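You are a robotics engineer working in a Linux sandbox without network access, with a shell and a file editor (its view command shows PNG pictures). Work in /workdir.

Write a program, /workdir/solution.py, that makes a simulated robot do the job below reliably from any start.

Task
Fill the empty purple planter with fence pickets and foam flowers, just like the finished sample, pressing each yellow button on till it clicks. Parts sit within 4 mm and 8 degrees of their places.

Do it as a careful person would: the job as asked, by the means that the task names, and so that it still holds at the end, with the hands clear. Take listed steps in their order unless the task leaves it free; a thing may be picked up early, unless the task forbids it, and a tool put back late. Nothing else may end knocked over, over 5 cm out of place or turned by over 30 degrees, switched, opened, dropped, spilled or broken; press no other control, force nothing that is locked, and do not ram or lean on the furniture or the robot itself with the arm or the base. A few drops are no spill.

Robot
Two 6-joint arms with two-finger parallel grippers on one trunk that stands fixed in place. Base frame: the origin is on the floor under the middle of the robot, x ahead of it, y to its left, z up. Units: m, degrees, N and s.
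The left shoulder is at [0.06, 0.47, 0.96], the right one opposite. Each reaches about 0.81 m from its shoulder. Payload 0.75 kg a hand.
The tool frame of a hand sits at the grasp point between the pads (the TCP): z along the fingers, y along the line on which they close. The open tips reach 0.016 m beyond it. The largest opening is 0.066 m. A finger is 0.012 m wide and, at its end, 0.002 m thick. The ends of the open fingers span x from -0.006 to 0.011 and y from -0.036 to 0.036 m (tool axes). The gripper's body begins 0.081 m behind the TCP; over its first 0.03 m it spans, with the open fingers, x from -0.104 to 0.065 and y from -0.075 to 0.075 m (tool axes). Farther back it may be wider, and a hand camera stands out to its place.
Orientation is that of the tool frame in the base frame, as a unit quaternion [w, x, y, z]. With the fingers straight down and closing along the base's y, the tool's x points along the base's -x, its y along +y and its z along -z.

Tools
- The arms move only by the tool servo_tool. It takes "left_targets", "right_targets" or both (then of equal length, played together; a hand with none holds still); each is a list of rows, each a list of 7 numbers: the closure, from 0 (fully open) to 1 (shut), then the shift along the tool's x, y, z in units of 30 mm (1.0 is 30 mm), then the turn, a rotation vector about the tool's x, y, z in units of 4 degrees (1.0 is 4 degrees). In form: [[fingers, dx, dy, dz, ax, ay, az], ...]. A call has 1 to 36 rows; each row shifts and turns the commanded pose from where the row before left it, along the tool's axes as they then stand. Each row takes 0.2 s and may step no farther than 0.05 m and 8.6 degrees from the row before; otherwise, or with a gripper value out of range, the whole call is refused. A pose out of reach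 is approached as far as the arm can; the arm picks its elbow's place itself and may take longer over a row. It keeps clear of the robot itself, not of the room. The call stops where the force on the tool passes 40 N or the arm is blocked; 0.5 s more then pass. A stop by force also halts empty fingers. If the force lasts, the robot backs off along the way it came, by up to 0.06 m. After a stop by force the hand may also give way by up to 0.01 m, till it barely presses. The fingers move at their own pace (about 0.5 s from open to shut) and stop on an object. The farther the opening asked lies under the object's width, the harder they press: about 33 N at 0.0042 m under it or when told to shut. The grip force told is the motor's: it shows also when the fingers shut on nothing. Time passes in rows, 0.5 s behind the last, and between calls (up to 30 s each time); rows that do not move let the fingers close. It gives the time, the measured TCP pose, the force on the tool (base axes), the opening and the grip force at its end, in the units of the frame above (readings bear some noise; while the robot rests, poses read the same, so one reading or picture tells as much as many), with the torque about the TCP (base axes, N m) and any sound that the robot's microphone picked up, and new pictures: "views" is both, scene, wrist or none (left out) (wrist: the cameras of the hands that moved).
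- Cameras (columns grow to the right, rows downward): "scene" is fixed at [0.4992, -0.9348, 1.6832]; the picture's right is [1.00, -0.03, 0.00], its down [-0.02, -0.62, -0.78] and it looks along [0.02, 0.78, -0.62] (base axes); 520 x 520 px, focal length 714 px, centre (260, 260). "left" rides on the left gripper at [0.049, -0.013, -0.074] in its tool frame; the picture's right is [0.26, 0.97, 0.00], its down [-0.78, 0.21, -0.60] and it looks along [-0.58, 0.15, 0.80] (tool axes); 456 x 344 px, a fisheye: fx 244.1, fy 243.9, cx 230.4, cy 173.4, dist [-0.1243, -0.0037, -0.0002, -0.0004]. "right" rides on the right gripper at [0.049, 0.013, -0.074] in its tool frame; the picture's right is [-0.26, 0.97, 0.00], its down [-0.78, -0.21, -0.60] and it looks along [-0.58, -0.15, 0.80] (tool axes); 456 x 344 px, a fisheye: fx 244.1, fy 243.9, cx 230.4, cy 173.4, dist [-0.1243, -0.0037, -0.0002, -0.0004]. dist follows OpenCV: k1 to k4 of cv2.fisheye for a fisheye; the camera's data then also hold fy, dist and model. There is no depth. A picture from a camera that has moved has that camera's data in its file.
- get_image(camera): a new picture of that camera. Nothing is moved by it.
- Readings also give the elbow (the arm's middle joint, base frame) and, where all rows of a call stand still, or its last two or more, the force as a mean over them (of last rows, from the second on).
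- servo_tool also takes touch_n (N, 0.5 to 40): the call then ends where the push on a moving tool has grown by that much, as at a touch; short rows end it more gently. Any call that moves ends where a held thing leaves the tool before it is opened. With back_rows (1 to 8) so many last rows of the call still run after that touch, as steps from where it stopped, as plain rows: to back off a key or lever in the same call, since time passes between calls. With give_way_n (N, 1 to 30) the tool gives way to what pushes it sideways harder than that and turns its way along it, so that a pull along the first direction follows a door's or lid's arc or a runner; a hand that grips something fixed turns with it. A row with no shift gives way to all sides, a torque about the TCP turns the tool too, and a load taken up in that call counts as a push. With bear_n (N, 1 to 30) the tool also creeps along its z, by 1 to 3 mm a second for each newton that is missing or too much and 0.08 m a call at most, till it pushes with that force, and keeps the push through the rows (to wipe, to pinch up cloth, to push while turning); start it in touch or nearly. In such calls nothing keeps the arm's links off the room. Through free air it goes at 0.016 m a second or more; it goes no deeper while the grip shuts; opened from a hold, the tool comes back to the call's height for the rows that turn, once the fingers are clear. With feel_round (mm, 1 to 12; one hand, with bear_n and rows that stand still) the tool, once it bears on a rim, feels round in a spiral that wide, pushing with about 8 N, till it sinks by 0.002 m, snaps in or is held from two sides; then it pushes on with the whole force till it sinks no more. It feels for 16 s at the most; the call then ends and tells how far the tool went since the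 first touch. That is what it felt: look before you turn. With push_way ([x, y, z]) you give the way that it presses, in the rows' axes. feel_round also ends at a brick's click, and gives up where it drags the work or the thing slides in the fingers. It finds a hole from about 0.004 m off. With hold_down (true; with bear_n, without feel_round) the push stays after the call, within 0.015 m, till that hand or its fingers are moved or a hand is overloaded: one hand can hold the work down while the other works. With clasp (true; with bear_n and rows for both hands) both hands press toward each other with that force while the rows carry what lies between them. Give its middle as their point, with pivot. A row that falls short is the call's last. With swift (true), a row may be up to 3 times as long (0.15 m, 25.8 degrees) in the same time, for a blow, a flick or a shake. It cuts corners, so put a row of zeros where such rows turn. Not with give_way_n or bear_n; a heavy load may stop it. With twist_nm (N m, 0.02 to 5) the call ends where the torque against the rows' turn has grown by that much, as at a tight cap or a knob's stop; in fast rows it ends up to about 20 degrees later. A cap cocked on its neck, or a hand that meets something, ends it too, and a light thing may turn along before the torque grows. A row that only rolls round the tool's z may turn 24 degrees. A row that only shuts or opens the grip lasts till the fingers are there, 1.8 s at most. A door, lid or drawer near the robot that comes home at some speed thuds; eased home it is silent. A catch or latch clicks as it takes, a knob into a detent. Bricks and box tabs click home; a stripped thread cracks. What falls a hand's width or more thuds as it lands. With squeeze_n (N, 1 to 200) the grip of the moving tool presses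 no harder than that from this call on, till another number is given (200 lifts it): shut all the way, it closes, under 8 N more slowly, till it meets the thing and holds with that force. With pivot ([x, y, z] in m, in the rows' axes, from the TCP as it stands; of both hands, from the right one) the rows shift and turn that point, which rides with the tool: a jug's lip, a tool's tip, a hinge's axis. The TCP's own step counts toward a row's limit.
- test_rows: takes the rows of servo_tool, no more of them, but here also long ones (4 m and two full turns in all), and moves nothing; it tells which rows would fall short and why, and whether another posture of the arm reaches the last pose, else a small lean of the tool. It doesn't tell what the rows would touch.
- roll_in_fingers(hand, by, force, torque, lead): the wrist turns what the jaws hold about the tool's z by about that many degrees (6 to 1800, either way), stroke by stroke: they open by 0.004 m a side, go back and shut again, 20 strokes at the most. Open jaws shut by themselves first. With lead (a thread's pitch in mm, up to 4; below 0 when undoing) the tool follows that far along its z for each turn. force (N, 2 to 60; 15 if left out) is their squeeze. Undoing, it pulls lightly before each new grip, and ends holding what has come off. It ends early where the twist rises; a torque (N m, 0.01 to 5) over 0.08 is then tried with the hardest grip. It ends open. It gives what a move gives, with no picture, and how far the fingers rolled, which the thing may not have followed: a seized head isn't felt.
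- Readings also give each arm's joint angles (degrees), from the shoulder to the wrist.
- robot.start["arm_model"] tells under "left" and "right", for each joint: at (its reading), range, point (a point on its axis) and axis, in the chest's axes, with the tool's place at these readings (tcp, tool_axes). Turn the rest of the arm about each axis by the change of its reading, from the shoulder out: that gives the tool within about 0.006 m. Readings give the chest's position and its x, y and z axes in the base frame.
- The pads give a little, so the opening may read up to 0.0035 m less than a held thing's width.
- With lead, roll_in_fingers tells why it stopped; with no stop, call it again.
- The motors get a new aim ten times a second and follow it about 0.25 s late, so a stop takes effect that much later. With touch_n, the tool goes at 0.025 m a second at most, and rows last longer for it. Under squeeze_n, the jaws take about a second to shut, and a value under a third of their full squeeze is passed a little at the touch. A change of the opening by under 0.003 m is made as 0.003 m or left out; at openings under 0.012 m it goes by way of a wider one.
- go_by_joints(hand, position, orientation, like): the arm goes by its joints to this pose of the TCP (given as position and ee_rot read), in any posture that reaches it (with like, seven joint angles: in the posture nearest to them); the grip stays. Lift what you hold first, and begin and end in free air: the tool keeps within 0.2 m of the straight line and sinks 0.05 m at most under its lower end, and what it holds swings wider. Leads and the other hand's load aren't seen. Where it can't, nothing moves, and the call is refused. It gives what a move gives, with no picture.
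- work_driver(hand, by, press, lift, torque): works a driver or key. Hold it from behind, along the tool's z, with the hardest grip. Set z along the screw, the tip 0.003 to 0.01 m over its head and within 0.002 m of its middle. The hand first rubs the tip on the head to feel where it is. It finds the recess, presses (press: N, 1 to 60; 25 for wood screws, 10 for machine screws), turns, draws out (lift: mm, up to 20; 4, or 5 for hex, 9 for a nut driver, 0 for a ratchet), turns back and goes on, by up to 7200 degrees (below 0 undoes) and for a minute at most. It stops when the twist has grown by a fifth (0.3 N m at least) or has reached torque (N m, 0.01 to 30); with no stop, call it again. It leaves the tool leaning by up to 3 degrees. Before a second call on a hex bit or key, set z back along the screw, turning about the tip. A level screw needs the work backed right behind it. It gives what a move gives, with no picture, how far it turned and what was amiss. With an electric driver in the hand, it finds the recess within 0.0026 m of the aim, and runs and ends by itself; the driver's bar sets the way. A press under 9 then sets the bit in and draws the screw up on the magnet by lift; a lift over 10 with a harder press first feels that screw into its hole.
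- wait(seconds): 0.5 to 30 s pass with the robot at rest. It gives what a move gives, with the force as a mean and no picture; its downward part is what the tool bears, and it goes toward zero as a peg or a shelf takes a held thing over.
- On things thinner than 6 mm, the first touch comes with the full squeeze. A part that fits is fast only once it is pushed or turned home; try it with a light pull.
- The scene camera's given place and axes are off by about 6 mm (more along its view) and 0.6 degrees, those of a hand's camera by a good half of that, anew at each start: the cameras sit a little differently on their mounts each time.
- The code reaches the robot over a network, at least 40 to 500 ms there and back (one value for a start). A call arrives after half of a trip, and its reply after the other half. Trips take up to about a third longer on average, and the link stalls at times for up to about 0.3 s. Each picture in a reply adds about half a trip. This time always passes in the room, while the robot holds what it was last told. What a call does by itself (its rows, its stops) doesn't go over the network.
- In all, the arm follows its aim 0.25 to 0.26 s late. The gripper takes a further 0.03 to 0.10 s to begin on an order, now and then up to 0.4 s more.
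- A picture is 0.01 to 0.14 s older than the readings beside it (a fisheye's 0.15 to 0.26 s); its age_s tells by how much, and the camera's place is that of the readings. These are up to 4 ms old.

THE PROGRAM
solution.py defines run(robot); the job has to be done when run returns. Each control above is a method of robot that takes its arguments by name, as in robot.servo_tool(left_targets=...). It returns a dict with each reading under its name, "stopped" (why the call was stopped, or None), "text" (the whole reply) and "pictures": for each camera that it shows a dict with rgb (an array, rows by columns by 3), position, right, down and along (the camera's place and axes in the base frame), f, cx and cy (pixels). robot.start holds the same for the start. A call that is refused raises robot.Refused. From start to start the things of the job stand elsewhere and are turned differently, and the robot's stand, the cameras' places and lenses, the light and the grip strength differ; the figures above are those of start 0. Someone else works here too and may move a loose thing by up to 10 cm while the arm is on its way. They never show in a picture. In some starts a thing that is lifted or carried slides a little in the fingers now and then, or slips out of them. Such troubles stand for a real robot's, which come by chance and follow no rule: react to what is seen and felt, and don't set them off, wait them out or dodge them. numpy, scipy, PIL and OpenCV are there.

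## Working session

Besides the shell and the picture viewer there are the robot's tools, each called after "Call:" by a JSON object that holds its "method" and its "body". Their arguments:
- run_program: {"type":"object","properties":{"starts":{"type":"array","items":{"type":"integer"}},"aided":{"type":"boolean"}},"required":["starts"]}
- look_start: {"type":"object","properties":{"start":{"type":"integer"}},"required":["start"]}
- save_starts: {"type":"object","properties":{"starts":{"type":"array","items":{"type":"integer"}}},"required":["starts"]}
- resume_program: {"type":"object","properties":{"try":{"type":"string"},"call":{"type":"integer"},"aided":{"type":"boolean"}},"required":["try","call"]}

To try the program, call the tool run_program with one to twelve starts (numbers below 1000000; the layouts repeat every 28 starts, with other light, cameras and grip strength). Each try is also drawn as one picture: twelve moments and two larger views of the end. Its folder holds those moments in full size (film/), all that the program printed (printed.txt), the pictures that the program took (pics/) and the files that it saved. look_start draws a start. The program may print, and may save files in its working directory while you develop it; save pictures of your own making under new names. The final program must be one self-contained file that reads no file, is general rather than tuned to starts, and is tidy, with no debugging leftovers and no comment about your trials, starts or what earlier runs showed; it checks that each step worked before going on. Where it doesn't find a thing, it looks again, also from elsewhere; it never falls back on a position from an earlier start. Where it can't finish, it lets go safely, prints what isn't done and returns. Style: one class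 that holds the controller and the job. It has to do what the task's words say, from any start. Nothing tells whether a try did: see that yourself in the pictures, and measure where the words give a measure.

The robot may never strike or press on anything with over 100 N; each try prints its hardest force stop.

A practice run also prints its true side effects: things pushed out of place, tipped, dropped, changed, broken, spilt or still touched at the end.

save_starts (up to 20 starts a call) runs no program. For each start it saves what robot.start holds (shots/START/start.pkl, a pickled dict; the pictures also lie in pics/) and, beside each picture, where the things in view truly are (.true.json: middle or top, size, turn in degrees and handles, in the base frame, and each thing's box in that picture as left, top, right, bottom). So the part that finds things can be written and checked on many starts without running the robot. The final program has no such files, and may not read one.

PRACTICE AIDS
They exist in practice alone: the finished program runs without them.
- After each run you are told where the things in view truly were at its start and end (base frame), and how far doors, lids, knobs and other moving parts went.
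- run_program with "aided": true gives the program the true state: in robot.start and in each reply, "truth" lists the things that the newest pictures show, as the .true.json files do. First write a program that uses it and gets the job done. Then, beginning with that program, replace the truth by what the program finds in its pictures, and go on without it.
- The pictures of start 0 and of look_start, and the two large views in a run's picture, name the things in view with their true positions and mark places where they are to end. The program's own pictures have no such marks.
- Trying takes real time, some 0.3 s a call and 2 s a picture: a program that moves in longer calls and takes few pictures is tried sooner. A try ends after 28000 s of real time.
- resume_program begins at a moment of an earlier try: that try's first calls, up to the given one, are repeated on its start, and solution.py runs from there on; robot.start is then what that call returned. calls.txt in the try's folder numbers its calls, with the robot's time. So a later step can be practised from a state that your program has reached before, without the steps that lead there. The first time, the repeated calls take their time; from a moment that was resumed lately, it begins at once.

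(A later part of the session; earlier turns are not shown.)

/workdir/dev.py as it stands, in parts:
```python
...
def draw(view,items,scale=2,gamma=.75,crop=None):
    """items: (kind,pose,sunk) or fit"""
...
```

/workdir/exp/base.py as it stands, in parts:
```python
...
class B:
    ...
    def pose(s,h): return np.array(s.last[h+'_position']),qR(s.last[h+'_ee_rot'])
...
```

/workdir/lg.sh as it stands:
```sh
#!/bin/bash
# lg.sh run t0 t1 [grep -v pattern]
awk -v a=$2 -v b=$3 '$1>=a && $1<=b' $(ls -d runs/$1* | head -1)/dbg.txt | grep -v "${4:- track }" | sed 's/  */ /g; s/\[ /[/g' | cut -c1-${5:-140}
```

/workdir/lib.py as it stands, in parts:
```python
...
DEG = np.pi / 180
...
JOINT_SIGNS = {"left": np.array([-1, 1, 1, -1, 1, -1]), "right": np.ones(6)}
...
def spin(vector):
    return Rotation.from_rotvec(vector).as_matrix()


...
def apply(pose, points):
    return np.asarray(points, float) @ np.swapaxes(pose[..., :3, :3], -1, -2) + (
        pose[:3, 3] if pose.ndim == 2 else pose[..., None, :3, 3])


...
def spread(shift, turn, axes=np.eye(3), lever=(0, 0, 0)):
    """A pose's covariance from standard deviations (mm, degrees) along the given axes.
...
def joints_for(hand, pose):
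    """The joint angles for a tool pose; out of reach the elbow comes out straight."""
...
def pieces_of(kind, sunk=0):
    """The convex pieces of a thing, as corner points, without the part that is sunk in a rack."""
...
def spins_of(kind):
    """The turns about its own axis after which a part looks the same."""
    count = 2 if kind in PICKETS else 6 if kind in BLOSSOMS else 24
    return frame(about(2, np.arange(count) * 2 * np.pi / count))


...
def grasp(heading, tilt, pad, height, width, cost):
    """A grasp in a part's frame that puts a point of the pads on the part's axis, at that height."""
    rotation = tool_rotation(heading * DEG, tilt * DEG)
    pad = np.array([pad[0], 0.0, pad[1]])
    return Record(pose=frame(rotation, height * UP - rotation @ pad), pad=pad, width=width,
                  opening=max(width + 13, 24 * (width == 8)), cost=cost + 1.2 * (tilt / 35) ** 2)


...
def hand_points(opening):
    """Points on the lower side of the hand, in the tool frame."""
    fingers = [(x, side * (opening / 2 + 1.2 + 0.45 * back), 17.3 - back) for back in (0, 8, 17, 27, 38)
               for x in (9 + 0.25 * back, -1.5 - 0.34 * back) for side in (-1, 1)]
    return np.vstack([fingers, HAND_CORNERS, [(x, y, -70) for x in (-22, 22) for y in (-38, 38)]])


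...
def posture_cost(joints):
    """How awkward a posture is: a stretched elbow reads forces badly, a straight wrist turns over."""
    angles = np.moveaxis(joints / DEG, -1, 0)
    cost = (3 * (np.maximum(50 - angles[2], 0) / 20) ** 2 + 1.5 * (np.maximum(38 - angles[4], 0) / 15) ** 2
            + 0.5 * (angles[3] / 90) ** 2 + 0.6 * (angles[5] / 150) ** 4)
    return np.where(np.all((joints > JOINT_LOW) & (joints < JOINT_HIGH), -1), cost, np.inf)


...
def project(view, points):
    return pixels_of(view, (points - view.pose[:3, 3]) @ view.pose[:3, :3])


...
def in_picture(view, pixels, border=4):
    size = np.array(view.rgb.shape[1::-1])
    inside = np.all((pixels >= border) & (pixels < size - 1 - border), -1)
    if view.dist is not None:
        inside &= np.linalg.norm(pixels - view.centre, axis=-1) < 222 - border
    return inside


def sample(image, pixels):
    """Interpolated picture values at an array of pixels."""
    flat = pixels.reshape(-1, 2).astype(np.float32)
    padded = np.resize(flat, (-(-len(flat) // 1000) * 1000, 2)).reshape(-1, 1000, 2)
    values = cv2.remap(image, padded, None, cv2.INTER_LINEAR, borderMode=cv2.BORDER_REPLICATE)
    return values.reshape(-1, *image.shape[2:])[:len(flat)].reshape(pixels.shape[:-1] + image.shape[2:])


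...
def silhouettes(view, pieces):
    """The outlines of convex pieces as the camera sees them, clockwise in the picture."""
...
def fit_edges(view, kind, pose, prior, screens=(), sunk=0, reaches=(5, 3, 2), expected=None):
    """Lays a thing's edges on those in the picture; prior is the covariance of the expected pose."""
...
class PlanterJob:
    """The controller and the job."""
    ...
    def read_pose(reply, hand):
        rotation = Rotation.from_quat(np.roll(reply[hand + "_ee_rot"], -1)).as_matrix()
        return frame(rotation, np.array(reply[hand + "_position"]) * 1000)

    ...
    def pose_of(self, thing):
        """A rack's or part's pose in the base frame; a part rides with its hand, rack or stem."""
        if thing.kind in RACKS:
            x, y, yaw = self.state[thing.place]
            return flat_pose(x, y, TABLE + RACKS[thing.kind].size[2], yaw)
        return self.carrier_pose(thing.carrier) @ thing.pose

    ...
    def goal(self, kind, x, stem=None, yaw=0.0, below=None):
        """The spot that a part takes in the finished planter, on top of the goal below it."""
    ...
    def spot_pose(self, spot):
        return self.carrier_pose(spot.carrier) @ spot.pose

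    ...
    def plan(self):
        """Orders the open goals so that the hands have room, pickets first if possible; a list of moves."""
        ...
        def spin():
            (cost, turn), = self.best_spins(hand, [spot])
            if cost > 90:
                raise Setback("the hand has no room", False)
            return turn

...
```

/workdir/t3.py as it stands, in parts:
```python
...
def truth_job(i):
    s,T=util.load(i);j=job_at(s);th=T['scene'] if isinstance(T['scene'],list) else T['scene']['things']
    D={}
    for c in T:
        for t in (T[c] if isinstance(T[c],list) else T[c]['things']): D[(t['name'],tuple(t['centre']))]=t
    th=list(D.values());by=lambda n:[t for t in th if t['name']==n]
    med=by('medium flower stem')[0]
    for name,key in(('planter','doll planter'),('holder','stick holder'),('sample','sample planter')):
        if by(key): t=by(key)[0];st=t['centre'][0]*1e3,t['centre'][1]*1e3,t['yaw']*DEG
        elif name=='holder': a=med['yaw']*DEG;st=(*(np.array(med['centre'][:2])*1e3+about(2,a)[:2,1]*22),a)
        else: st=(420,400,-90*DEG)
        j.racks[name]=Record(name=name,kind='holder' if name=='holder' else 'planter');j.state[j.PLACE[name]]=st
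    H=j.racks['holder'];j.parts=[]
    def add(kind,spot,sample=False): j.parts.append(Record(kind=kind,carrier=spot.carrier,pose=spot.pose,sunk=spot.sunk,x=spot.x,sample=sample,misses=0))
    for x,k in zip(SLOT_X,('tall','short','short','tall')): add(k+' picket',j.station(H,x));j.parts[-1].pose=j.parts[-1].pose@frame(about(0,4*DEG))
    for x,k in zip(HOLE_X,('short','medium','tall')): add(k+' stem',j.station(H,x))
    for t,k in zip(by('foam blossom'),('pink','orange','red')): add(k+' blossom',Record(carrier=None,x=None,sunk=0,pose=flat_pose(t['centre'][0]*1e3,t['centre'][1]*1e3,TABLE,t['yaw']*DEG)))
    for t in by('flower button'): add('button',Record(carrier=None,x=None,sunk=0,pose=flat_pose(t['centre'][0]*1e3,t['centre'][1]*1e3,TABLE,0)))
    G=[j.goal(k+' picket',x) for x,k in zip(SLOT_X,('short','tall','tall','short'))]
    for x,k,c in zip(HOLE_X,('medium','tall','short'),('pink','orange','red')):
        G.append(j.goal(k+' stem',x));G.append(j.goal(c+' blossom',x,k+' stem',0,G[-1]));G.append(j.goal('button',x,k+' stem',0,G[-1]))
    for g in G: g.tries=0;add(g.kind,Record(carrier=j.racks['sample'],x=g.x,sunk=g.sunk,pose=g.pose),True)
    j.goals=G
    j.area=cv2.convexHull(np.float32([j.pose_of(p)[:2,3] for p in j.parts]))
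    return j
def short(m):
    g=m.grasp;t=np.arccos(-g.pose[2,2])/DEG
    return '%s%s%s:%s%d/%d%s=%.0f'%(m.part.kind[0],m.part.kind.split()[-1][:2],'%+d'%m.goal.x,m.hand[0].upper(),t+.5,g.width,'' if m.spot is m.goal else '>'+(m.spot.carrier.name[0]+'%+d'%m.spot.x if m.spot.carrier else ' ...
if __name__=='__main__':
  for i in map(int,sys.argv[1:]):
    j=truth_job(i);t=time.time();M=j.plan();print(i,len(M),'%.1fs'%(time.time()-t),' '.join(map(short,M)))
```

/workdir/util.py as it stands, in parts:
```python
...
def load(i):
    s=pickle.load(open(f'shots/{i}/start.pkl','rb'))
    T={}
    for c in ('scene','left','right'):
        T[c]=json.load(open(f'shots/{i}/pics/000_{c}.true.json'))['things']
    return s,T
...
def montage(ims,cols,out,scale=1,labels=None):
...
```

```bash
cd /workdir && cat > an17.py <<'E'
from dev import *
R=pickle.load(open('runs/023_start8/body.pkl','rb'))
for y,z,t,h,p,why in R:
    if 'body' not in why: continue
    pts=apply(p,hand_points(66))
    print(y,z,t,h,int(p[0,3]),'|',*[ '%d'%(pts[pts[:,2]<Z][:,0].min() if (pts[:,2]<Z).any() else 0) for Z in(790,810,830,850,870,900)],end='  ;  ')
    if h==-90: print()
E
python3 an17.py
```

```text
0 765 0 -60 236 | 182 182 182 160 160 160  ;  0 765 0 -150 224 | 185 185 185 121 121 121  ;  0 765 0 0 200 | 181 181 181 134 134 134  ;  0 765 20 -30 254 | 207 169 169 160 160 160  ;  0 765 36 0 272 | 179 162 162 162 162 162  ;  0 765 36 -45 266 | 184 171 171 159 159 159  ;  0 765 36 -90 242 | 190 167 167 167 167 167  ;  
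0 765 56 0 326 | 210 210 210 210 111 111  ;  0 765 56 -45 290 | 187 170 170 170 113 113  ;  0 765 56 -90 242 | 167 167 167 167 167 167  ;  
0 790 0 -60 230 | 187 181 176 176 154 154  ;  0 790 0 -150 218 | 190 185 179 179 161 115  ;  0 790 0 0 188 | 174 172 169 169 122 122  ;  0 790 20 -30 236 | 204 189 151 151 142 142  ;  0 790 36 0 272 | 253 179 162 162 162 162  ;  0 790 36 -45 254 | 208 172 160 159 147 147  ;  0 790 36 -90 230 | 183 178 178 155 155 155  ;  
0 790 56 0 278 | 162 162 162 162 162 63  ;  0 790 56 -45 278 | 179 179 158 158 158 101  ;  0 790 56 -90 242 | 190 190 167 167 167 167  ;  
0 815 0 -60 218 | 0 179 169 164 164 142  ;  0 815 0 -150 200 | 0 177 167 161 161 97  ;  0 815 0 0 182 | 0 171 166 163 163 116  ;  0 815 20 -30 212 | 0 186 165 165 127 118  ;  0 815 36 0 200 | 0 189 107 107 90 90  ;  0 815 36 -45 224 | 0 186 142 142 129 117  ;  0 815 36 -90 224 | 0 182 172 172 149 149  ;  
0 815 56 0 278 | 0 186 162 162 162 162  ;  0 815 56 -45 260 | 0 178 161 157 140 140  ;  0 815 56 -90 230 | 0 183 178 155 155 155  ;  
0 840 0 -60 206 | 0 0 171 157 152 152  ;  0 840 0 -150 188 | 0 0 169 155 149 149  ;  0 840 0 0 182 | 0 0 173 166 163 163  ;  0 840 20 -30 194 | 0 0 168 155 147 109  ;  0 840 36 0 176 | 0 0 172 148 83 66  ;  0 840 36 -45 194 | 0 0 164 138 112 99  ;  0 840 36 -90 206 | 0 0 168 154 154 131  ;  
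0 840 56 0 170 | 0 0 78 54 54 54  ;  0 840 56 -45 194 | 0 0 112 95 91 74  ;  0 840 56 -90 206 | 0 0 164 154 131 131  ;  
250 765 0 -60 236 | 182 182 182 160 160 160  ;  250 765 0 -150 224 | 185 185 185 121 121 121  ;  250 765 0 0 200 | 181 181 181 134 134 134  ;  250 765 20 -30 254 | 207 169 169 160 160 160  ;  250 765 36 0 272 | 179 162 162 162 162 162  ;  250 765 36 -90 242 | 190 167 167 167 167 167  ;  
250 765 56 0 326 | 210 210 210 210 111 111  ;  250 790 0 -60 230 | 187 181 176 176 154 154  ;  250 790 0 -150 218 | 190 185 179 179 161 115  ;  250 790 0 0 194 | 180 178 175 175 128 128  ;  250 790 20 -30 236 | 204 189 151 151 142 142  ;  250 790 36 0 272 | 253 179 162 162 162 162  ;  250 790 36 -90 230 | 183 178 178 155 155 155  ;  
250 790 56 0 278 | 162 162 162 162 162 63  ;  250 815 0 -60 218 | 0 179 169 164 164 142  ;  250 815 0 -150 206 | 0 183 173 167 167 103  ;  250 815 0 0 182 | 0 171 166 163 163 116  ;  250 815 20 -30 212 | 0 186 165 165 127 118  ;  250 815 36 0 206 | 0 195 113 113 96 96  ;  250 815 36 -90 224 | 0 182 172 172 149 149  ;  
250 815 56 0 278 | 0 186 162 162 162 162  ;  250 815 56 -90 230 | 0 183 178 155 155 155  ;  
250 840 0 -60 206 | 0 0 171 157 152 152  ;  250 840 0 -150 194 | 0 0 175 161 155 155  ;  250 840 0 0 176 | 0 0 167 160 157 157  ;  250 840 20 -30 194 | 0 0 168 155 147 109  ;  250 840 36 0 176 | 0 0 172 148 83 66  ;  250 840 36 -90 212 | 0 0 174 160 160 137  ;  
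250 840 56 0 230 | 0 0 138 114 114 114  ;  250 840 56 -90 212 | 0 0 170 160 137 137  ;  
```

```bash
cd /workdir && cat > lj.py <<'E'
"""lj.py run t0 t1 [every]: joints and poses"""
from dev import *
run=sorted(glob.glob('runs/%s*'%sys.argv[1]))[0];t0,t1=float(sys.argv[2]),float(sys.argv[3])
L=pickle.load(open(run+'/log.pkl','rb'));k=0
for n,o in enumerate(L):
    if t0<=o['t']<=t1 and 'view_pose' not in o:
        k+=1
        if k%int((sys.argv+[1])[4]): continue
        h=o['hand'];p=PlanterJob.read_pose(o,h);c=o['command']
        q=np.delete(o[h+'_joint angles'],2)*JOINT_SIGNS[h]
        print(n,'%.0f'%o['t'],h[0],np.round(p[:3,3]).astype(int),'cmd',np.round(c[:3,3]).astype(int),'z',p[:3,2],'q',np.round(q).astype(int),'cq',np.round(joints_for(h,c)/DEG).astype(int),'op %.0f'%(o[h+'_opening']*1e3),np.round(o[h+'_force']).astype(int))
E
python3 lj.py 021_start8 536 664 | sed 's/  */ /g; s/\[ /[/g'; ./lg.sh 021_start8 500 545 ' track \|probe\|locate' 200
```

```text
374 539 l [327 536 1081] cmd [327 535 1084] z [0.03 -0.1 -0.99] q [18 -16 103 -6 93 0] cq [17 -16 103 -5 93 -1] op 33 [2 0 0]
375 543 r [285 -604 1113] cmd [343 -555 1084] z [-0.04 -0.06 -1. ] q [-28 -18 98 -4 99 -17] cq [-12 -12 99 -7 93 -1] op 33 [11 -4 7]
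376 551 l [317 -7 929] cmd [315 -9 924] z [0.5 0.02 -0.86] q [-72 34 71 31 69 94] cq [-72 34 71 31 69 94] op 33 [-6 16 -1]
378 554 l [323 -2 805] cmd [319 4 784] z [0.51 0.03 -0.86] q [-71 44 78 37 55 82] cq [-72 45 80 37 54 80] op 33 [-1 3 11]
380 556 l [324 -3 802] cmd [321 -1 784] z [0.5 0.03 -0.87] q [-71 44 78 36 55 83] cq [-71 46 79 36 54 81] op 33 [-6 18 10]
381 556 l [326 -5 801] cmd [319 8 770] z [0.5 0.02 -0.87] q [-71 44 78 36 54 82] cq [-71 46 81 37 51 79] op 33 [0 -1 10]
382 558 l [326 -5 801] cmd [313 12 759] z [0.5 0.02 -0.87] q [-71 44 78 36 54 82] cq [-71 46 83 38 50 77] op 33 [0 0 11]
383 558 l [326 -4 801] cmd [310 17 749] z [0.5 0.02 -0.87] q [-71 44 78 36 54 82] cq [-72 47 85 39 48 75] op 33 [0 0 11]
384 560 l [330 -14 798] cmd [316 5 756] z [0.49 0.05 -0.87] q [-71 47 72 34 58 85] cq [-71 48 80 37 52 79] op 33 [-6 18 3]
386 562 l [330 -15 797] cmd [308 22 720] z [0.49 0.03 -0.87] q [-71 47 73 35 57 84] cq [-72 50 84 41 46 73] op 33 [6 -17 12]
387 563 l [330 -15 797] cmd [301 38 691] z [0.49 0.03 -0.87] q [-71 47 73 35 57 84] cq [-72 52 88 45 42 67] op 33 [5 -16 12]
388 564 l [330 -15 797] cmd [294 54 663] z [0.49 0.03 -0.87] q [-71 47 73 35 57 84] cq [-72 55 91 50 39 61] op 33 [6 -16 12]
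389 564 l [330 -15 797] cmd [287 69 634] z [0.49 0.03 -0.87] q [-71 47 73 35 57 84] cq [-72 58 93 55 36 54] op 33 [5 -14 12]
390 565 l [330 -15 797] cmd [280 85 604] z [0.49 0.03 -0.87] q [-71 47 73 35 57 84] cq [-73 61 95 61 33 46] op 33 [4 -13 11]
391 567 l [331 -14 798] cmd [280 85 604] z [0.5 0.03 -0.87] q [-71 47 73 35 57 84] cq [-73 61 95 61 33 46] op 0 [4 -8 12]
392 569 l [352 -84 926] cmd [314 -27 832] z [0.51 0.02 -0.86] q [-71 64 14 29 92 107] cq [-73 43 73 34 58 85] op 0 [-2 11 0]
394 570 l [352 -86 926] cmd [327 538 1078] z [0.5 0.01 -0.86] q [-71 65 12 29 93 107] cq [17 -15 103 -4 93 -3] op 0 [0 0 2]
395 576 r [353 -144 1032] cmd [402 -65 974] z [0.08 -0.06 -1. ] q [51 15 75 -6 89 -33] cq [52 38 50 -7 93 -36] op 33 [-11 -13 -5]
397 580 r [329 -198 1041] cmd [382 -125 979] z [0.07 -0.05 -1. ] q [48 4 89 -5 86 38] cq [49 24 73 -6 84 37] op 33 [1 2 7]
399 584 r [279 -170 1039] cmd [329 -95 981] z [0.09 -0.03 -1. ] q [57 2 92 -5 85 3] cq [57 21 77 -6 82 -1] op 33 [-8 -11 -6]
401 589 l [351 -86 922] cmd [327 538 1078] z [0.5 0.02 -0.87] q [-71 66 12 29 92 107] cq [17 -15 103 -4 93 -3] op 24 [0 -1 0]
402 593 r [262 -628 1122] cmd [352 -553 1083] z [0.01 -0.06 -1. ] q [-36 -20 99 -3 99 -22] cq [-12 -12 99 -6 91 -2] op 33 [-7 6 -9]
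403 601 l [530 502 832] cmd [361 -44 939] z [-0.11 0.27 -0.96] q [-3 37 81 16 70 -94] cq [-68 30 82 45 40 -76] op 24 [-11 1 2]
404 605 l [536 475 831] cmd [361 -44 939] z [-0.09 0.43 -0.9 ] q [-9 39 79 25 73 -170] cq [-68 30 82 45 40 -76] op 24 [-15 4 2]
406 606 l [540 467 828] cmd [408 -37 999] z [-0.12 0.38 -0.92] q [-9 41 76 22 75 -175] cq [-54 46 33 -5 83 -2] op 24 [-20 4 2]
407 609 l [660 373 838] cmd [408 -37 999] z [0.11 0.35 -0.93] q [-16 71 15 22 93 -117] cq [-54 46 33 -5 83 -2] op 24 [-13 3 2]
409 611 l [551 323 788] cmd [386 -51 1020] z [-0.14 0.37 -0.92] q [-23 56 54 17 86 -175] cq [-56 43 34 -5 81 -48] op 22 [7 8 6]
410 612 l [591 288 787] cmd [386 -51 1020] z [-0.08 0.34 -0.94] q [-24 70 27 16 96 -160] cq [-56 43 34 -5 81 -48] op 24 [-29 13 2]
412 614 l [590 288 784] cmd [358 -8 1036] z [-0.08 0.34 -0.94] q [-24 70 26 16 96 -163] cq [-56 41 33 -6 96 -1] op 24 [-22 10 4]
413 615 l [590 289 784] cmd [358 -8 1036] z [-0.08 0.34 -0.94] q [-24 70 27 16 96 -163] cq [-56 41 33 -6 96 -1] op 24 [1 1 4]
415 616 l [588 287 779] cmd [334 -92 1014] z [-0.09 0.33 -0.94] q [-24 70 27 15 96 -167] cq [-62 44 34 -7 79 -1] op 24 [-4 2 5]
416 617 l [588 287 778] cmd [334 -92 1014] z [-0.09 0.33 -0.94] q [-24 70 28 15 95 -165] cq [-62 44 34 -7 79 -1] op 24 [19 -7 10]
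418 618 l [588 287 778] cmd [451 -30 1013] z [-0.09 0.33 -0.94] q [-24 70 28 15 95 -167] cq [-50 44 34 -7 75 31] op 24 [0 2 10]
419 620 l [590 284 778] cmd [451 -30 1013] z [-0.08 0.31 -0.95] q [-24 70 28 15 94 -156] cq [-50 44 34 -7 75 31] op 24 [-12 13 12]
421 621 l [596 280 777] cmd [329 520 1083] z [-0.02 0.34 -0.94] q [-26 69 30 18 91 -146] cq [16 -17 104 -7 92 0] op 25 [9 3 22]
422 625 l [322 388 872] cmd [329 520 1083] z [0.05 0.03 -1. ] q [-20 -4 134 4 48 -47] cq [16 -17 104 -7 92 0] op 23 [18 -8 1]
424 628 r [263 -629 1124] cmd [352 -553 1083] z [0.01 -0.06 -1. ] q [-36 -20 98 -2 99 -22] cq [-12 -12 99 -6 91 -2] op 24 [-4 4 -4]
425 635 r [312 -94 987] cmd [357 -20 927] z [0.6 -0.53 -0.6 ] q [75 32 73 -47 101 122] cq [73 53 46 -50 101 112] op 24 [-4 -15 -1]
427 638 r [400 -183 944] cmd [451 -106 881] z [0.57 -0.54 -0.62] q [60 26 90 -50 84 119] cq [60 48 65 -52 84 112] op 24 [1 2 4]
429 645 r [400 -186 1034] cmd [453 -106 976] z [0.08 -0.05 -1. ] q [42 16 74 -5 89 -36] cq [45 39 48 -6 93 -38] op 24 [-14 -11 -8]
431 650 r [374 -238 1040] cmd [432 -159 980] z [0.07 -0.05 -1. ] q [39 5 88 -5 86 36] cq [42 26 69 -6 85 35] op 24 [-3 -2 2]
433 653 r [322 -206 1041] cmd [376 -129 982] z [0.09 -0.04 -1. ] q [48 1 92 -5 84 1] cq [50 21 76 -6 82 -2] op 24 [-6 -7 -2]
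435 657 l [320 388 873] cmd [329 520 1083] z [0.06 0.03 -1. ] q [-20 -5 135 4 48 -47] cq [16 -17 104 -7 92 0] op 23 [4 -4 1]
436 661 r [264 -624 1126] cmd [353 -552 1084] z [0.01 -0.07 -1. ] q [-35 -20 98 -3 99 -21] cq [-12 -12 99 -6 91 -3] op 24 [-6 5 -9]
437 662 l [329 387 859] cmd [348 -48 933] z [0.13 0.03 -0.99] q [-20 -4 137 7 40 -56] cq [-72 30 87 63 38 -93] op 23 [-5 -2 -3]
511 table short picket 628.0 -136.0 0.5801024
511 table short picket 698.0 -136.0 0.553037
511 table short picket 582.0 -136.0 0.55268323
511 search short picket 678,-136,762:9 648,-136,762:4 631,-130,762:8 486,153,772:0 470,19,772:-4 489,-62,766:-8 489,-107,766:-10 488,-152,766:8 486,153,772:0 475,64,772:-3 470,19,772:-4
511 PLAN spi+67:R64/20>h-67=39 tpi+22:R36/4=26 spi-67:L56/20=38 mst-55:L48/8=17 pbl-55:L18/42=11 rbl+55:L10/42=10 tst+0:R48/8=17 bbu-55:L0/17=10 obl+0:L0/42=10 bbu+0:L0/17=10 bbu+55:R25/17=11
521 LOST short picket
521 SETBACK the short picket is not where it should be
535 refind 0.38 0.43 123 [-3.55 -28.2 5.64]
535 table short picket 668.0 -34.0 0.7812119
535 table short picket 584.0 -136.0 0.666585
535 table short picket 668.0 -98.0 0.5921012
535 search short picket 668,16,762:40 633,-130,762:35 668,-148,762:49 486,153,772:-4 469,19,772:-5 489,-62,766:-11 488,-107,766:-11 488,-152,766:-4 486,153,772:-4 475,64,772:-4 469,19,772:-5
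535 PLAN spi-67:L56/20=38 mst-55:L48/8=17 pbl-55:L18/42=11 tst+0:R42/8=15 rbl+55:L10/42=10 tpi+22:R36/4=26 bbu-55:L0/17=10 obl+0:L0/42=10 bbu+0:L0/17=10 bbu+55:R18/17=11
```

```bash
cd /workdir
python3 - <<'E'
s=open('t3.py').read()
s=s.replace("Record(name=name,kind='holder' if name=='holder' else 'planter')","Record(name=name,kind='holder' if name=='holder' else 'planter',place=j.PLACE[name])")
s=s.replace("misses=0","failures=[],searches=0,last_seen=None")
a=s.index('def short')
s=s[:a]+'''def short(m):
    g=m.grasp;t=np.arccos(-g.pose[2,2])/DEG
    return '%s%s%s:%s%d/%d%s=%.0f'%(m.part.kind[0],m.part.kind.split()[-1][:2],'%+d'%m.goal.x,m.hand[0].upper(),t+.5,g.width,'' if m.spot is m.goal else '>'+(m.spot.carrier.name[0]+'%+d'%m.spot.x if m.spot.carrier else 'T'),m.cost)
if __name__=='__main__':
  for i in (map(int,sys.argv[2:]) if sys.argv[2:] else range(28)):
    j=truth_job(i);t=time.time();M=j.plan();out=[];E=[];S=[]
    for m in M:
        q=joints_for(m.hand,j.pose_of(m.part)@m.spin@m.grasp.pose)/DEG
        Q=joints_for(m.hand,j.spot_pose(m.spot)@spins_of(m.part.kind)@m.grasp.pose);k=np.argmin(posture_cost(Q));p=Q[k]/DEG
        e=min(q[2],p[2]);s=max(q[1],p[1]);E.append(e);S.append(s)
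        if e<45 or s>61 or m.spot is not m.goal or sys.argv[1]=='a': out.append(short(m)+'(e%d,%d s%d)'%(q[2],p[2],s))
    print(i,len(M),'%.0f'%sum(m.cost for m in M),'e%d s%d'%(min(E),max(S)),' '.join(out),flush=True)
'''
open('t3.py','w').write(s)
E
time python3 t3.py b
```

```text
0 13 213 e38 s62 tst+0:R48/8=17(e98,38 s62) tpi-22:R25/20>h-67=27(e86,45 s51) spi-67:L42/4=26(e42,89 s59) spi+67:R25/20>h-67=31(e78,48 s53) mst-55:L36/4=14(e42,102 s57)
1 13 145 e43 s62 sst+55:R0/4=11(e62,43 s53) pbl-55:L31/42=12(e45,86 s62)
2 13 212 e34 s62 tpi-22:R0/20>h-67=25(e85,49 s48) mst-55:L36/4=15(e34,109 s60) bbu+0:L25/17=32(e43,98 s62)
3 13 210 e31 s66 mst-55:R48/8=18(e102,39 s65) spi-67:R42/20>p+67=28(e99,49 s55) tpi+22:R48/20=21(e92,31 s66) tpi-22:R42/20>p+67=31(e116,49 s55)
4 13 169 e40 s60 tpi-22:L31/4=15(e40,92 s55)
5 13 199 e34 s61 spi-67:L42/4=25(e40,103 s60) spi+67:R10/4>h-67=25(e68,54 s47) tpi+22:R10/20>h-67=27(e90,55 s45) mst-55:L36/4=16(e34,105 s61)
6 13 217 e34 s66 mst-55:L36/4=14(e39,86 s58) tst+0:L48/8=18(e34,52 s66) tpi+22:L42/20=15(e44,111 s59) spi-67:R36/20>h-67=30(e67,43 s57) tpi-22:R36/20>h-67=30(e91,42 s56) spi+67:R36/20>h-67=33(e80,43 s57)
7 13 220 e40 s64 mst-55:R48/8=18(e102,40 s64) spi-67:R42/20>p+67=31(e100,44 s58) tpi-22:R31/4>p+67=26(e79,47 s51) tpi+22:R31/4>p+67=27(e97,47 s51) bbu+0:L25/17=12(e43,83 s62)
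8 13 200 e41 s64 mst-55:R48/8=17(e95,41 s64) spi-67:R48/20>p+67=28(e105,51 s56) tpi-22:R36/20>p+67=25(e78,41 s56) spi+67:R36/20=14(e90,42 s57) tpi+22:R36/4=27(e96,42 s55)
9 13 181 e44 s63 spi+67:L36/4=16(e44,107 s56) tpi+22:R0/20>h-67=24(e84,52 s46) tst+0:R0/4>h-55=22(e87,69 s36) bbu+0:L36/17=13(e44,96 s63)
10 13 185 e39 s62 sst+55:L25/4=12(e44,94 s55) tst+0:L48/8=17(e41,64 s62) tpi+22:L31/20=14(e39,106 s57) tpi-22:R42/4=18(e108,42 s58) spi+67:R31/4>p-67=28(e91,47 s53) pbl-55:L18/42=15(e41,74 s62)
11 13 191 e41 s62 spi-67:R10/4>h-67=32(e60,43 s54) tpi-22:R18/20>h-67=27(e93,48 s49) tst+0:L42/8=16(e41,78 s62)
12 13 191 e39 s65 mst-55:L36/4=14(e39,108 s58) spi+67:R36/20=15(e95,43 s57) spi-67:L56/4=31(e40,103 s65) tpi+22:R10/20>h-67=25(e88,53 s46)
13 13 168 e50 s56 spi-67:R10/4>p+22=25(e114,50 s49)
14 13 237 e33 s67 tpi+22:L42/20=17(e33,85 s64) spi-67:R25/20>h-67=33(e63,36 s59) tpi-22:R31/4>h-67=34(e78,40 s55) mst-55:L48/8=17(e47,64 s61) tst+0:L56/8=20(e37,50 s67) spi+67:R31/20>h-67=31(e80,46 s54) bbu+0:L36/17=13(e45,95 s63)
15 13 224 e35 s61 tpi-22:R48/20=19(e104,41 s61) spi+67:R25/20=16(e97,35 s59) spi-67:R0/4>h-67=48(e80,56 s46) tpi+22:R0/20>h-67=27(e84,54 s45) sst+55:R18/4=11(e93,44 s54) bbu+55:R18/17=12(e121,43 s53) mst-55:R36/4=13(e107,44 s54) tst+0:R25/4=14(e107,36 s54)
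16 13 183 e37 s58 spi-67:R18/4>p+67=26(e79,45 s53) tpi-22:R31/20>p+67=24(e80,49 s50) tpi+22:R31/4=15(e97,43 s53) mst-55:R36/4=15(e103,37 s58) tst+0:R25/4=13(e106,41 s51)
17 13 178 e36 s64 sst+55:L42/4=14(e42,75 s60) pbl-55:R31/42=14(e64,38 s56) spi+67:R48/20=21(e108,36 s64)
18 13 174 e42 s57 tpi+22:R31/20=21(e88,42 s54)
19 13 165 e44 s60 spi-67:R18/4>p+22=29(e103,54 s48) tpi-22:R25/4=14(e113,44 s52)
20 13 188 e33 s67 spi+67:R18/4>p-67=24(e75,47 s51) tpi+22:L48/20=19(e33,101 s67) tst+0:R25/4>p-55=22(e104,47 s48)
21 13 187 e38 s61 tpi-22:L36/20=14(e38,91 s59) spi+67:R25/20=14(e82,40 s56) spi-67:R10/4>h-67=30(e66,51 s49) tpi+22:R36/4=26(e105,40 s57) mst-55:L36/4=13(e43,104 s56) bbu+0:L18/17=11(e43,85 s61)
22 13 202 e43 s57 spi+67:R31/20=18(e90,43 s56) tpi+22:R10/20>h-67=27(e92,52 s46) spi-67:R0/20>h-67=28(e76,43 s53)
23 13 165 e36 s66 spi+67:R56/20=19(e53,37 s66) spi-67:L18/20=12(e40,94 s56) tpi-22:R0/20>h-67=22(e98,52 s46) tst+0:L25/4=14(e36,97 s55)
24 13 202 e40 s63 tpi-22:L36/20=13(e42,92 s57) spi+67:R18/20>h-67=26(e74,54 s49) tpi+22:R18/20>h-67=28(e94,52 s47) spi-67:R10/4>h-67=31(e62,45 s52) tst+0:L48/8=17(e40,50 s63)
25 13 186 e46 s59 spi+67:R0/4>h-67=24(e80,48 s50) tpi+22:R10/20>h-67=23(e96,59 s42)
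26 13 182 e38 s60 spi-67:R18/4>p+67=40(e91,51 s49) tpi-22:R42/20=16(e105,38 s60)
27 13 184 e41 s64 spi-67:R10/4>p+67=24(e85,50 s49) tpi-22:R31/4=15(e90,41 s54) bbu+0:L36/17=34(e42,93 s64)
real	0m59.841s
user	0m59.969s
sys	0m0.056s
```

```bash
cd /workdir && cat > an18.py <<'E'
from dev import *
for run in sorted(glob.glob('runs/01[6-9]*')+glob.glob('runs/02[01]*')):
    try: L=pickle.load(open(run+'/log.pkl','rb'))
    except Exception: continue
    S=[o['state'] for o in L if 'state' in o]
    print(run[5:],np.round(S[min(100,len(S)-1)][:12]/DEG,1))
E
python3 an18.py | sort -t_ -k2 -u; ./lg.sh 021_start8 0 500 ' track \|probe\|locate\|table\|sticks\|flower\|discover\|spin\|refind' 150 | head -60
```

```text
019_start1 [ 0.6 -0.8  0.9 -1.9 -0.8 -1.5  0.   0.4 -0.6  0.1  0.2  1.7]
021_start12 [-0.6 -0.4  0.5 -0.7 -1.3  1.5  0.3  0.   0.  -2.1  1.9 -4.1]
021_start21 [ 1.3  0.2 -0.1 -3.1  0.7  3.5 -0.4 -0.4  0.4  1.3 -0.4  3.8]
020_start4 [-2.6  0.   0.5  5.3 -1.9 -1.6  0.3 -0.1  0.1 -0.5  0.9 -1.8]
021_start4 [-2.6  0.   0.5  5.3 -2.  -1.3  0.2 -0.4  0.6 -0.4  0.5 -1.6]
017_start4 [-2.6  0.1  0.3  5.4 -2.1 -1.2  0.  -0.2  0.4 -0.3  0.7 -1.6]
019_start4 [-2.6  0.1  0.3  5.4 -2.1 -1.2  0.  -0.4  0.8 -0.3  0.4 -1.7]
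016_start4 [-2.6 -0.   0.6  5.3 -2.1 -1.3  0.1 -0.4  0.6 -0.3  0.6 -1.7]
021_start8 [-2.3  0.5 -0.7  5.1 -1.4  2.3 -2.2 -0.3  0.1  4.8  1.6  0.1]
020_start8 [-2.4 -0.1  0.5  5.  -2.2  1.9 -2.  -0.2 -0.   4.9  1.8  0. ]
69 PLAN sst+55:R18/4=11 tpi-22:L48/20=18 spi+67:R31/20=19 tpi+22:R36/4=26 spi-67:R10/4>h-67=32 mst-55:L48/8=17 pbl-55:L18/42=11 rbl+55:L10/42=10 tst+0
92 at grasp [0.64 0.02 0.93]
93 opening 3.0
109 attempt 0 [0.34 0.19 0.45] 0.0 [-0. -0. 0.]
124 contact True [1.39 1.43 -10.76] -1.98 0.27
133 PLAN tpi-22:L48/20=18 spi+67:R31/20=19 tpi+22:R36/4=26 spi-67:R10/4>h-67=32 mst-55:L48/8=17 pbl-55:L18/42=11 rbl+55:L10/42=10 tst+0:R48/8=17 bbu-5
170 at grasp [-0.25 -0.31 0.43]
172 opening 18.8
188 attempt 0 [0.33 -0.53 1.31] 0.0 [-0. 0. 0.]
201 contact True [-0.51 -0.51 -6.82] 0.46 0.54
214 PLAN spi+67:R31/20=19 tpi+22:R36/4=26 spi-67:R10/4>h-67=32 mst-55:L48/8=17 pbl-55:L18/42=11 rbl+55:L10/42=10 tst+0:R48/8=17 bbu-55:L0/17=10 obl+0:
236 at grasp [0.54 0.04 0.67]
238 opening 18.8
256 attempt 0 [1.07 0.5 1.8 ] 0.0 [-0. 0. 0.]
264 contact True [6.61 -2.96 -7.14] -6.85 2.36
270 attempt 1 [0.51 -0.42 0.73] 0.0 [0. -0. 0.]
280 contact True [6.44 -3.24 -14.09] -6.77 2.49
284 >> right hand out of reach, approached as far as the arm can: row 5 (row 5: the arm is stretched; short by 0.005 m and 1.0 degrees)
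286 attempt 2 [0.69 0.29 0.88] 0.0 [-0. 0. -0.]
294 contact False [0.16 0.52 -3.89] -0.09 -0.54
301 attempt 3 [-0.17 -0.37 -0.72] -0.83 [-0.26 -0.14 0. ]
305 >> right hand out of reach, approached as far as the arm can: row 1 (row 1: joint 2 at its end (1 is at the shoulder); short by 0.004 m and 0.0 de
308 contact False [0.17 0.47 1.72] -0.11 -0.49
316 attempt 4 [-0.94 0.56 0.26] 0.83 [0.56 -0.01 0. ]
328 contact False [-0.25 0.5 -4.95] 0.31 -0.47
334 >> right hand out of reach, approached as far as the arm can: row 1 (row 1: the arm is stretched; short by 0.007 m and 0.0 degrees)
334 >> right hand out of reach, approached as far as the arm can: row 1 (row 1: joint 2 at its end (1 is at the shoulder); short by 0.006 m and 0.0 de
336 attempt 5 [-3. -1.61 -2.07] -0.04 [-0.56 0.26 -0. ]
341 contact False [-0.57 -0.58 0.24] 0.51 0.63
352 attempt 6 [-0.47 0.39 0.45] 0.2 [0.15 -0.45 0. ]
364 contact True [1.43 -4.68 -6.67] -2.04 4.45
366 >> stopped in row 4 (right hand): the force on the tool passed its limit at 40 N (the readings are from after the stop); the commanded pose is now
372 attempt 7 [-0.69 -0.69 -2.12] 0.2 [0.48 0.36 0. ]
376 contact False [1.29 1.02 3.69] -1.09 -1.24
381 >> right hand out of reach, approached as far as the arm can: row 1 (row 1: the arm is stretched; short by 0.021 m and 0.0 degrees)
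382 >> right hand out of reach, approached as far as the arm can: row 1 (row 1: the arm is stretched; short by 0.01 m and 0.0 degrees)
383 >> right hand out of reach, approached as far as the arm can: row 1 (row 1: the arm is stretched; short by 0.01 m and 0.0 degrees)
384 >> right hand out of reach, approached as far as the arm can: row 1 (row 1: the arm is stretched; short by 0.009 m and 0.0 degrees)
384 attempt 8 [-10.28 -7.98 6.8 ] 3.07 [-0.94 -0.03 0. ]
385 >> right hand out of reach, approached as far as the arm can: row 1 (row 1: the arm is stretched; short by 0.008 m and 0.0 degrees)
386 >> right hand out of reach, approached as far as the arm can: row 1 (row 1: the arm is stretched; short by 0.008 m and 0.0 degrees)
387 >> right hand out of reach, approached as far as the arm can: row 1 (row 1: the arm is stretched; short by 0.005 m and 0.0 degrees)
388 >> right hand out of reach, approached as far as the arm can: row 1 (row 1: the arm is stretched; short by 0.005 m and 0.0 degrees)
389 >> right hand out of reach, approached as far as the arm can: row 1 (row 1: the arm is stretched; short by 0.003 m and 0.0 degrees)
391 >> right hand out of reach, approached as far as the arm can: row 1 (row 1: the arm is stretched; short by 0.005 m and 0.0 degrees)
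392 >> right hand out of reach, approached as far as the arm can: row 1 (row 1: the arm is stretched; short by 0.005 m and 0.0 degrees)
394 >> right hand out of reach, approached as far as the arm can: row 1 (row 1: the arm is stretched; short by 0.004 m and 0.0 degrees)
399 >> right hand out of reach, approached as far as the arm can: row 1 (row 1: the arm is stretched; short by 0.003 m and 0.0 degrees)
403 contact False [-2.14 0.32 3.61] 2.16 0.03
413 attempt 9 [0.42 0.48 1.9 ] 5.0 [0.91 -0.41 0. ]
418 contact True [0.35 -0.9 -6.93] -0.52 0.81
440 LOST short picket
440 SETBACK the short picket is not where it should be
458 search short picket 382,-20,762:72 670,-112,762:8 532,-134,762:26 486,153,772:-10 470,19,772:-11 489,-62,766:-13 489,-107,766:-16 486,153,772:-10 
458 PLAN spi+67:R25/4=26 tpi+22:R36/4=26 spi-67:L56/20=38 mst-55:L48/8=17 pbl-55:L18/42=11 rbl+55:L10/42=10 tst+0:R48/8=17 bbu-55:L0/17=10 obl+0:L0/42
495 LOST short picket
495 SETBACK the short picket is not where it should be
```

```bash
cd /workdir && grep " track .*planter" runs/021_start21/dbg.txt | awk '$1>500 && $1<900' | awk '{printf "%s:%s%s:%s/%s ", $3,substr($4,1,1),substr($6,1,1),$7,$8}' | cut -c1-1500; echo; ./lg.sh 021_start21 480 560 ' track \|probe\|spin' 130
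```

```text
359:lF:0.43/107 361:lT:0.92/104 363:lF:0.41/127 365:lF:0.41/120 367:lF:0.41/128 375:lF:0.46/127 382:lF:0.41/135 386:rT:0.87/107 388:rT:0.79/107 392:rT:0.93/76 398:rT:0.86/113 400:rT:0.98/117 402:rT:0.94/219 404:rT:0.94/216 407:rT:0.95/240 416:rT:0.94/246 424:rT:0.9/221 428:lN:0.0/0 442:lF:0.46/133 444:lT:0.72/79 446:lF:0.46/133 448:lF:0.47/208 451:lF:0.43/207 464:lF:0.27/201 467:lF:0.69/102 483:lT:0.73/115 485:lT:0.72/144 487:lF:0.43/109 489:lF:0.33/112 500:lF:0.26/94 518:rT:0.72/140 520:rT:0.71/75 522:rF:0.66/125 524:rF:0.54/204 539:rF:0.55/300 545:rF:0.56/223 550:rF:0.51/256 563:rF:0.52/300 566:rF:0.53/202 569:rF:0.53/263 583:rF:0.54/308 586:rF:0.57/210 589:rF:0.51/257 607:rF:0.54/301 610:rF:0.55/198 612:rF:0.51/263 621:rF:0.5/294 624:rF:0.54/209 627:rF:0.52/269 644:rF:0.52/286 647:rF:0.58/191 649:rF:0.51/261 669:rF:0.5/328 

480 locate 342 tall picket 0.46/50/0.0 *0.68/47/0.0 [0.88 -0.05 -0.39 -0.1 -3.81 1.11]
480 PLAN mst-55:L36/4=13 sst+55:R18/4=11 rbl+55:L10/42=11 pbl-55:L0/42=10 tst+0:R48/8=16 bbu+55:L10/17=10 obl+0:L0/42=10 bbu+0:L10
496 locate 346 medium stem *1.00/42/0.0 1.00/42/0.0 [0.17 0.02 -0.2 -0.06 0.14 0. ]
499 locate 348 medium stem *0.92/60/0.0 0.92/60/0.0 [0.02 -0.15 -0.28 0.2 0.06 0.61]
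502 locate 351 medium stem *0.95/83/0.0 0.94/83/0.0 [0.51 -0.39 -0.12 -0.19 -0.27 1.16]
504 at grasp [0.22 -0.04 0.31]
506 opening 3.2
510 locate 357 medium stem held *0.94/82/1.0 0.94/82/1.0 0.94/82/1.0 [1.77 -3.68 -0.37 -2.33 -1.11 -0.02]
516 locate 359 medium stem held *0.86/83/0.8 0.84/85/0.8 0.84/85/0.8 [-0.05 0.09 -0.03 0.05 0.03 0.02]
516 NOTE rack not tracked
525 locate 363 medium stem held *0.92/84/1.0 0.94/85/1.0 0.94/85/1.0 [-0.02 0.58 -0.08 0.33 0. -0.01]
525 NOTE rack not tracked
527 locate 365 medium stem held *0.95/84/1.0 0.98/83/1.0 0.99/83/1.0 [-0.04 0.04 -0.06 0.02 0.02 0.01]
527 NOTE rack not tracked
528 NOTE rack not tracked
528 attempt 0 [-0.63 0.51 -2.41] 0.0 [-0. 0. 0.]
536 locate 375 medium stem held *0.94/67/0.0 0.95/63/0.0 0.95/64/0.0 [-0.44 -0.73 -0.01 -0.43 0.27 0.17]
536 NOTE rack not tracked
536 contact True [-0.45 1.3 -9.93] 1.32 0.37
544 NOTE rack not tracked
544 locate 382 medium stem *0.90/52/0.0 0.90/52/0.0 [-0.31 -0.08 -0.12 -0.24 0.13 -0.1 ]
544 PLAN sst+55:R18/4=11 rbl+55:L10/42=11 pbl-55:L0/42=10 tst+0:R48/8=16 bbu+55:L10/17=10 obl+0:L0/42=10 bbu+0:L10/17=10 bbu-55:L1
557 locate 386 short stem *0.84/19/0.0 0.84/19/0.0 [0.05 0.02 -0.15 0.29 -0.28 0.39]
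560 locate 388 short stem *0.70/37/0.0 0.70/37/0.0 [0.03 0.17 -0.03 0.2 -0.01 0.13]
```

```bash
cd /workdir && python3 show.py 021_start21 0 2000 i=365,539,550,563 c=2 s=1 o=1
```

```text
4
```

View /workdir/v/a.png

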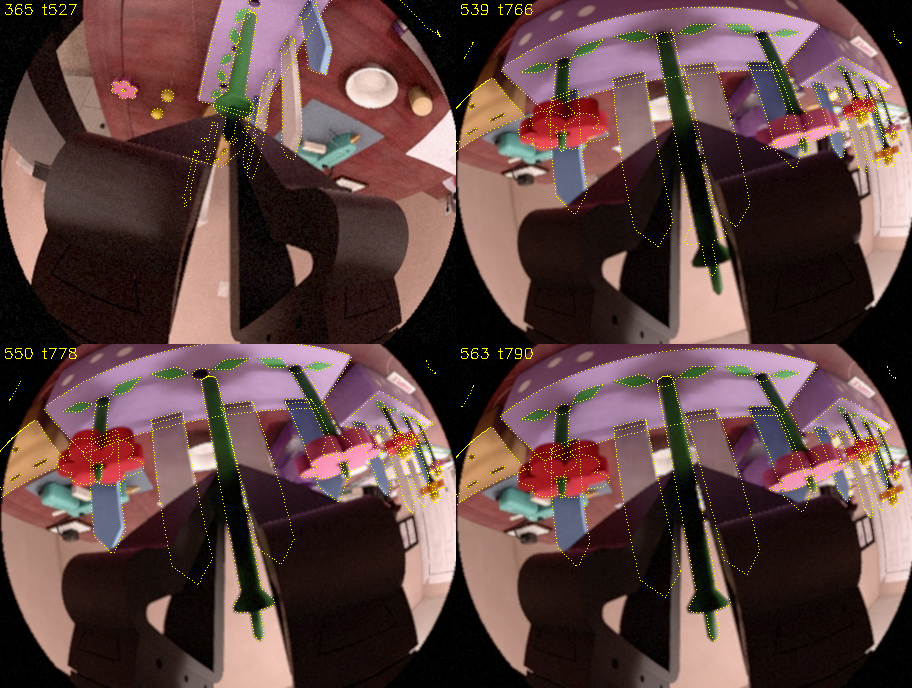

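```bash
cd /workdir && cat > an19.py <<'E'
from dev import *
def getview(o):
    c=o['camera'];p=o['pictures'][c]
    return Record(camera=c,maps={},rgb=p['rgb'].astype(np.float32),focal=np.array([p['f'],p.get('fy',p['f'])]),centre=np.array([p['cx'],p['cy']]),dist=p.get('dist') if c!='scene' else None,pose=o['view_pose'])
def scr(v,o):
    pcs=[apply(p,pc) for k,p,s in o['parts'] for pc in pieces_of(k,s)]
    pcs=[p for p in pcs if in_picture(v,project(v,p),-30).any()]
    return silhouettes(v,pcs)
if __name__=='__main__':
  L=pickle.load(open(glob.glob('runs/%s*'%sys.argv[1])[0]+'/log.pkl','rb'));ims=[]
  for i in map(int,sys.argv[2:]):
    o=L[i];v=getview(o);k,pose,_=o['racks'][0]
    f=fit_edges(v,k,pose,spread(2,1),scr(v,o),reaches=(7,4,3,2))
    px=project(v,apply(pose,[(x,y,0) for x in(-70,-30,30,70) for y in(-28,5)]))
    px=px[in_picture(v,px)]
    hsv=cv2.cvtColor(sample(v.rgb,px)[None]/255,cv2.COLOR_RGB2HSV)[0]
    print(i,f.share,f.count,hsv.T)
    ims.append(draw(v,[f],2,crop=(0,0,456,170)))
  util.montage(ims,1,'v/a.png')
E
python3 an19.py 021_start21 365 539
```

```text
365 0.4117647058823529 119 [[309.49 311.94 319.39  15.08 322.01 112.27]
 [  0.29   0.3    0.32   0.1    0.34   0.61]
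 [  0.74   0.69   0.6    0.41   0.58   0.3 ]]
539 0.5533333333333333 300 [[305.39 107.94 302.6  302.73 301.34 303.88 319.13 301.62]
 [  0.24   0.13   0.26   0.26   0.28   0.28   0.37   0.29]
 [  0.81   0.15   0.7    0.68   0.64   0.63   0.48   0.6 ]]
```

View /workdir/v/a.png

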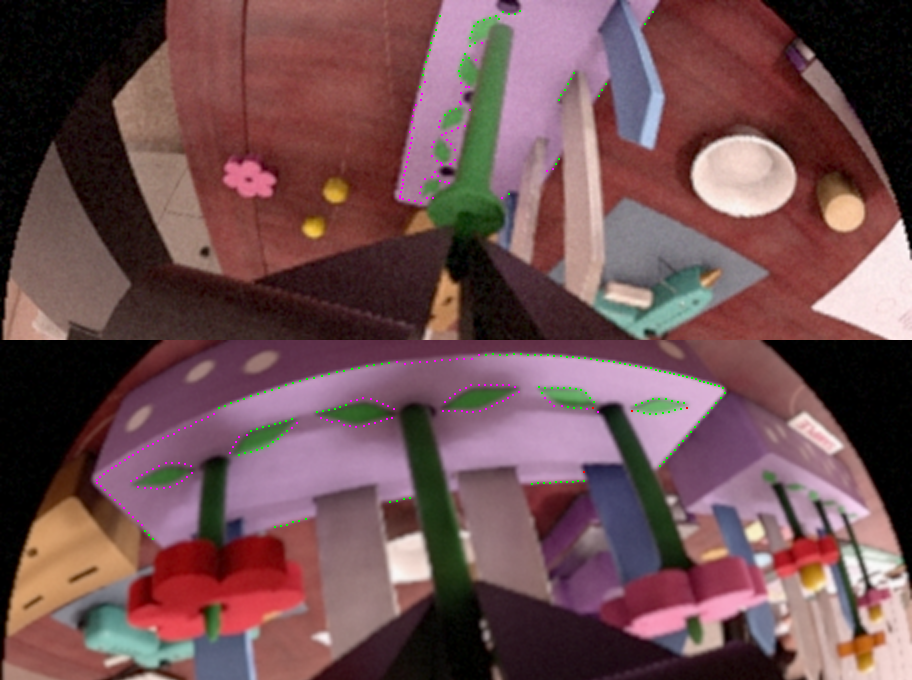

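Call:
{"method": "save_starts", "body": {"starts": [100,101,102,103,104,105,106,107,108,109,110,111,112,113,114,115,116,117,118,119]}}

```text
shots/100: start.pkl, pics/000_scene.true.json, pics/000_right.true.json, pics/000_left.true.json
shots/101: start.pkl, pics/000_scene.true.json, pics/000_right.true.json, pics/000_left.true.json
shots/102: start.pkl, pics/000_scene.true.json, pics/000_right.true.json, pics/000_left.true.json
shots/103: start.pkl, pics/000_scene.true.json, pics/000_right.true.json, pics/000_left.true.json
shots/104: start.pkl, pics/000_scene.true.json, pics/000_right.true.json, pics/000_left.true.json
shots/105: start.pkl, pics/000_scene.true.json, pics/000_right.true.json, pics/000_left.true.json
shots/106: start.pkl, pics/000_scene.true.json, pics/000_right.true.json, pics/000_left.true.json
shots/107: start.pkl, pics/000_scene.true.json, pics/000_right.true.json, pics/000_left.true.json
shots/108: start.pkl, pics/000_scene.true.json, pics/000_right.true.json, pics/000_left.true.json
shots/109: start.pkl, pics/000_scene.true.json, pics/000_right.true.json, pics/000_left.true.json
shots/110: start.pkl, pics/000_scene.true.json, pics/000_right.true.json, pics/000_left.true.json
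shots/111: start.pkl, pics/000_scene.true.json, pics/000_right.true.json, pics/000_left.true.json
shots/112: start.pkl, pics/000_scene.true.json, pics/000_right.true.json, pics/000_left.true.json
shots/113: start.pkl, pics/000_scene.true.json, pics/000_right.true.json, pics/000_left.true.json
shots/114: start.pkl, pics/000_scene.true.json, pics/000_right.true.json, pics/000_left.true.json
shots/115: start.pkl, pics/000_scene.true.json, pics/000_right.true.json, pics/000_left.true.json
shots/116: start.pkl, pics/000_scene.true.json, pics/000_right.true.json, pics/000_left.true.json
shots/117: start.pkl, pics/000_scene.true.json, pics/000_right.true.json, pics/000_left.true.json
shots/118: start.pkl, pics/000_scene.true.json, pics/000_right.true.json, pics/000_left.true.json
shots/119: start.pkl, pics/000_scene.true.json, pics/000_right.true.json, pics/000_left.true.json
```

```bash
cd /workdir && cat util.py | head -30
```

```text
import pickle,json,numpy as np,cv2
def load(i):
    s=pickle.load(open(f'shots/{i}/start.pkl','rb'))
    T={}
    for c in ('scene','left','right'):
        T[c]=json.load(open(f'shots/{i}/pics/000_{c}.true.json'))['things']
    return s,T
def proj(p,P):
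    P=np.atleast_2d(P)-np.array(p['position'])
    x=P@np.array(p['right']);y=P@np.array(p['down']);z=P@np.array(p['along'])
    if p.get('model')=='fisheye':
        r=np.hypot(x,y);th=np.arctan2(r,z);k=p['dist']
        td=th*(1+k[0]*th**2+k[1]*th**4+k[2]*th**6+k[3]*th**8)
        s=td/np.maximum(r,1e-9)
        return np.stack([p['cx']+p['f']*x*s,p['cy']+p['fy']*y*s],1)
    return np.stack([p['cx']+p['f']*x/z,p['cy']+p['f']*y/z],1)
def montage(ims,cols,out,scale=1,labels=None):
    ims=[cv2.resize(np.ascontiguousarray(i),None,fx=scale,fy=scale,interpolation=cv2.INTER_CUBIC) if scale!=1 else np.ascontiguousarray(i).copy() for i in ims]
    H=max(i.shape[0] for i in ims);W=max(i.shape[1] for i in ims)
    ims=[cv2.copyMakeBorder(i,0,H-i.shape[0],0,W-i.shape[1],cv2.BORDER_CONSTANT) for i in ims]
    if labels:
        for i,l in zip(ims,labels): cv2.putText(i,str(l),(3,14),0,0.5,(0,255,255),1)
    while len(ims)%cols: ims.append(ims[0]*0)
    cv2.imwrite(out,np.vstack([np.hstack(ims[i:i+cols]) for i in range(0,len(ims),cols)]))
```

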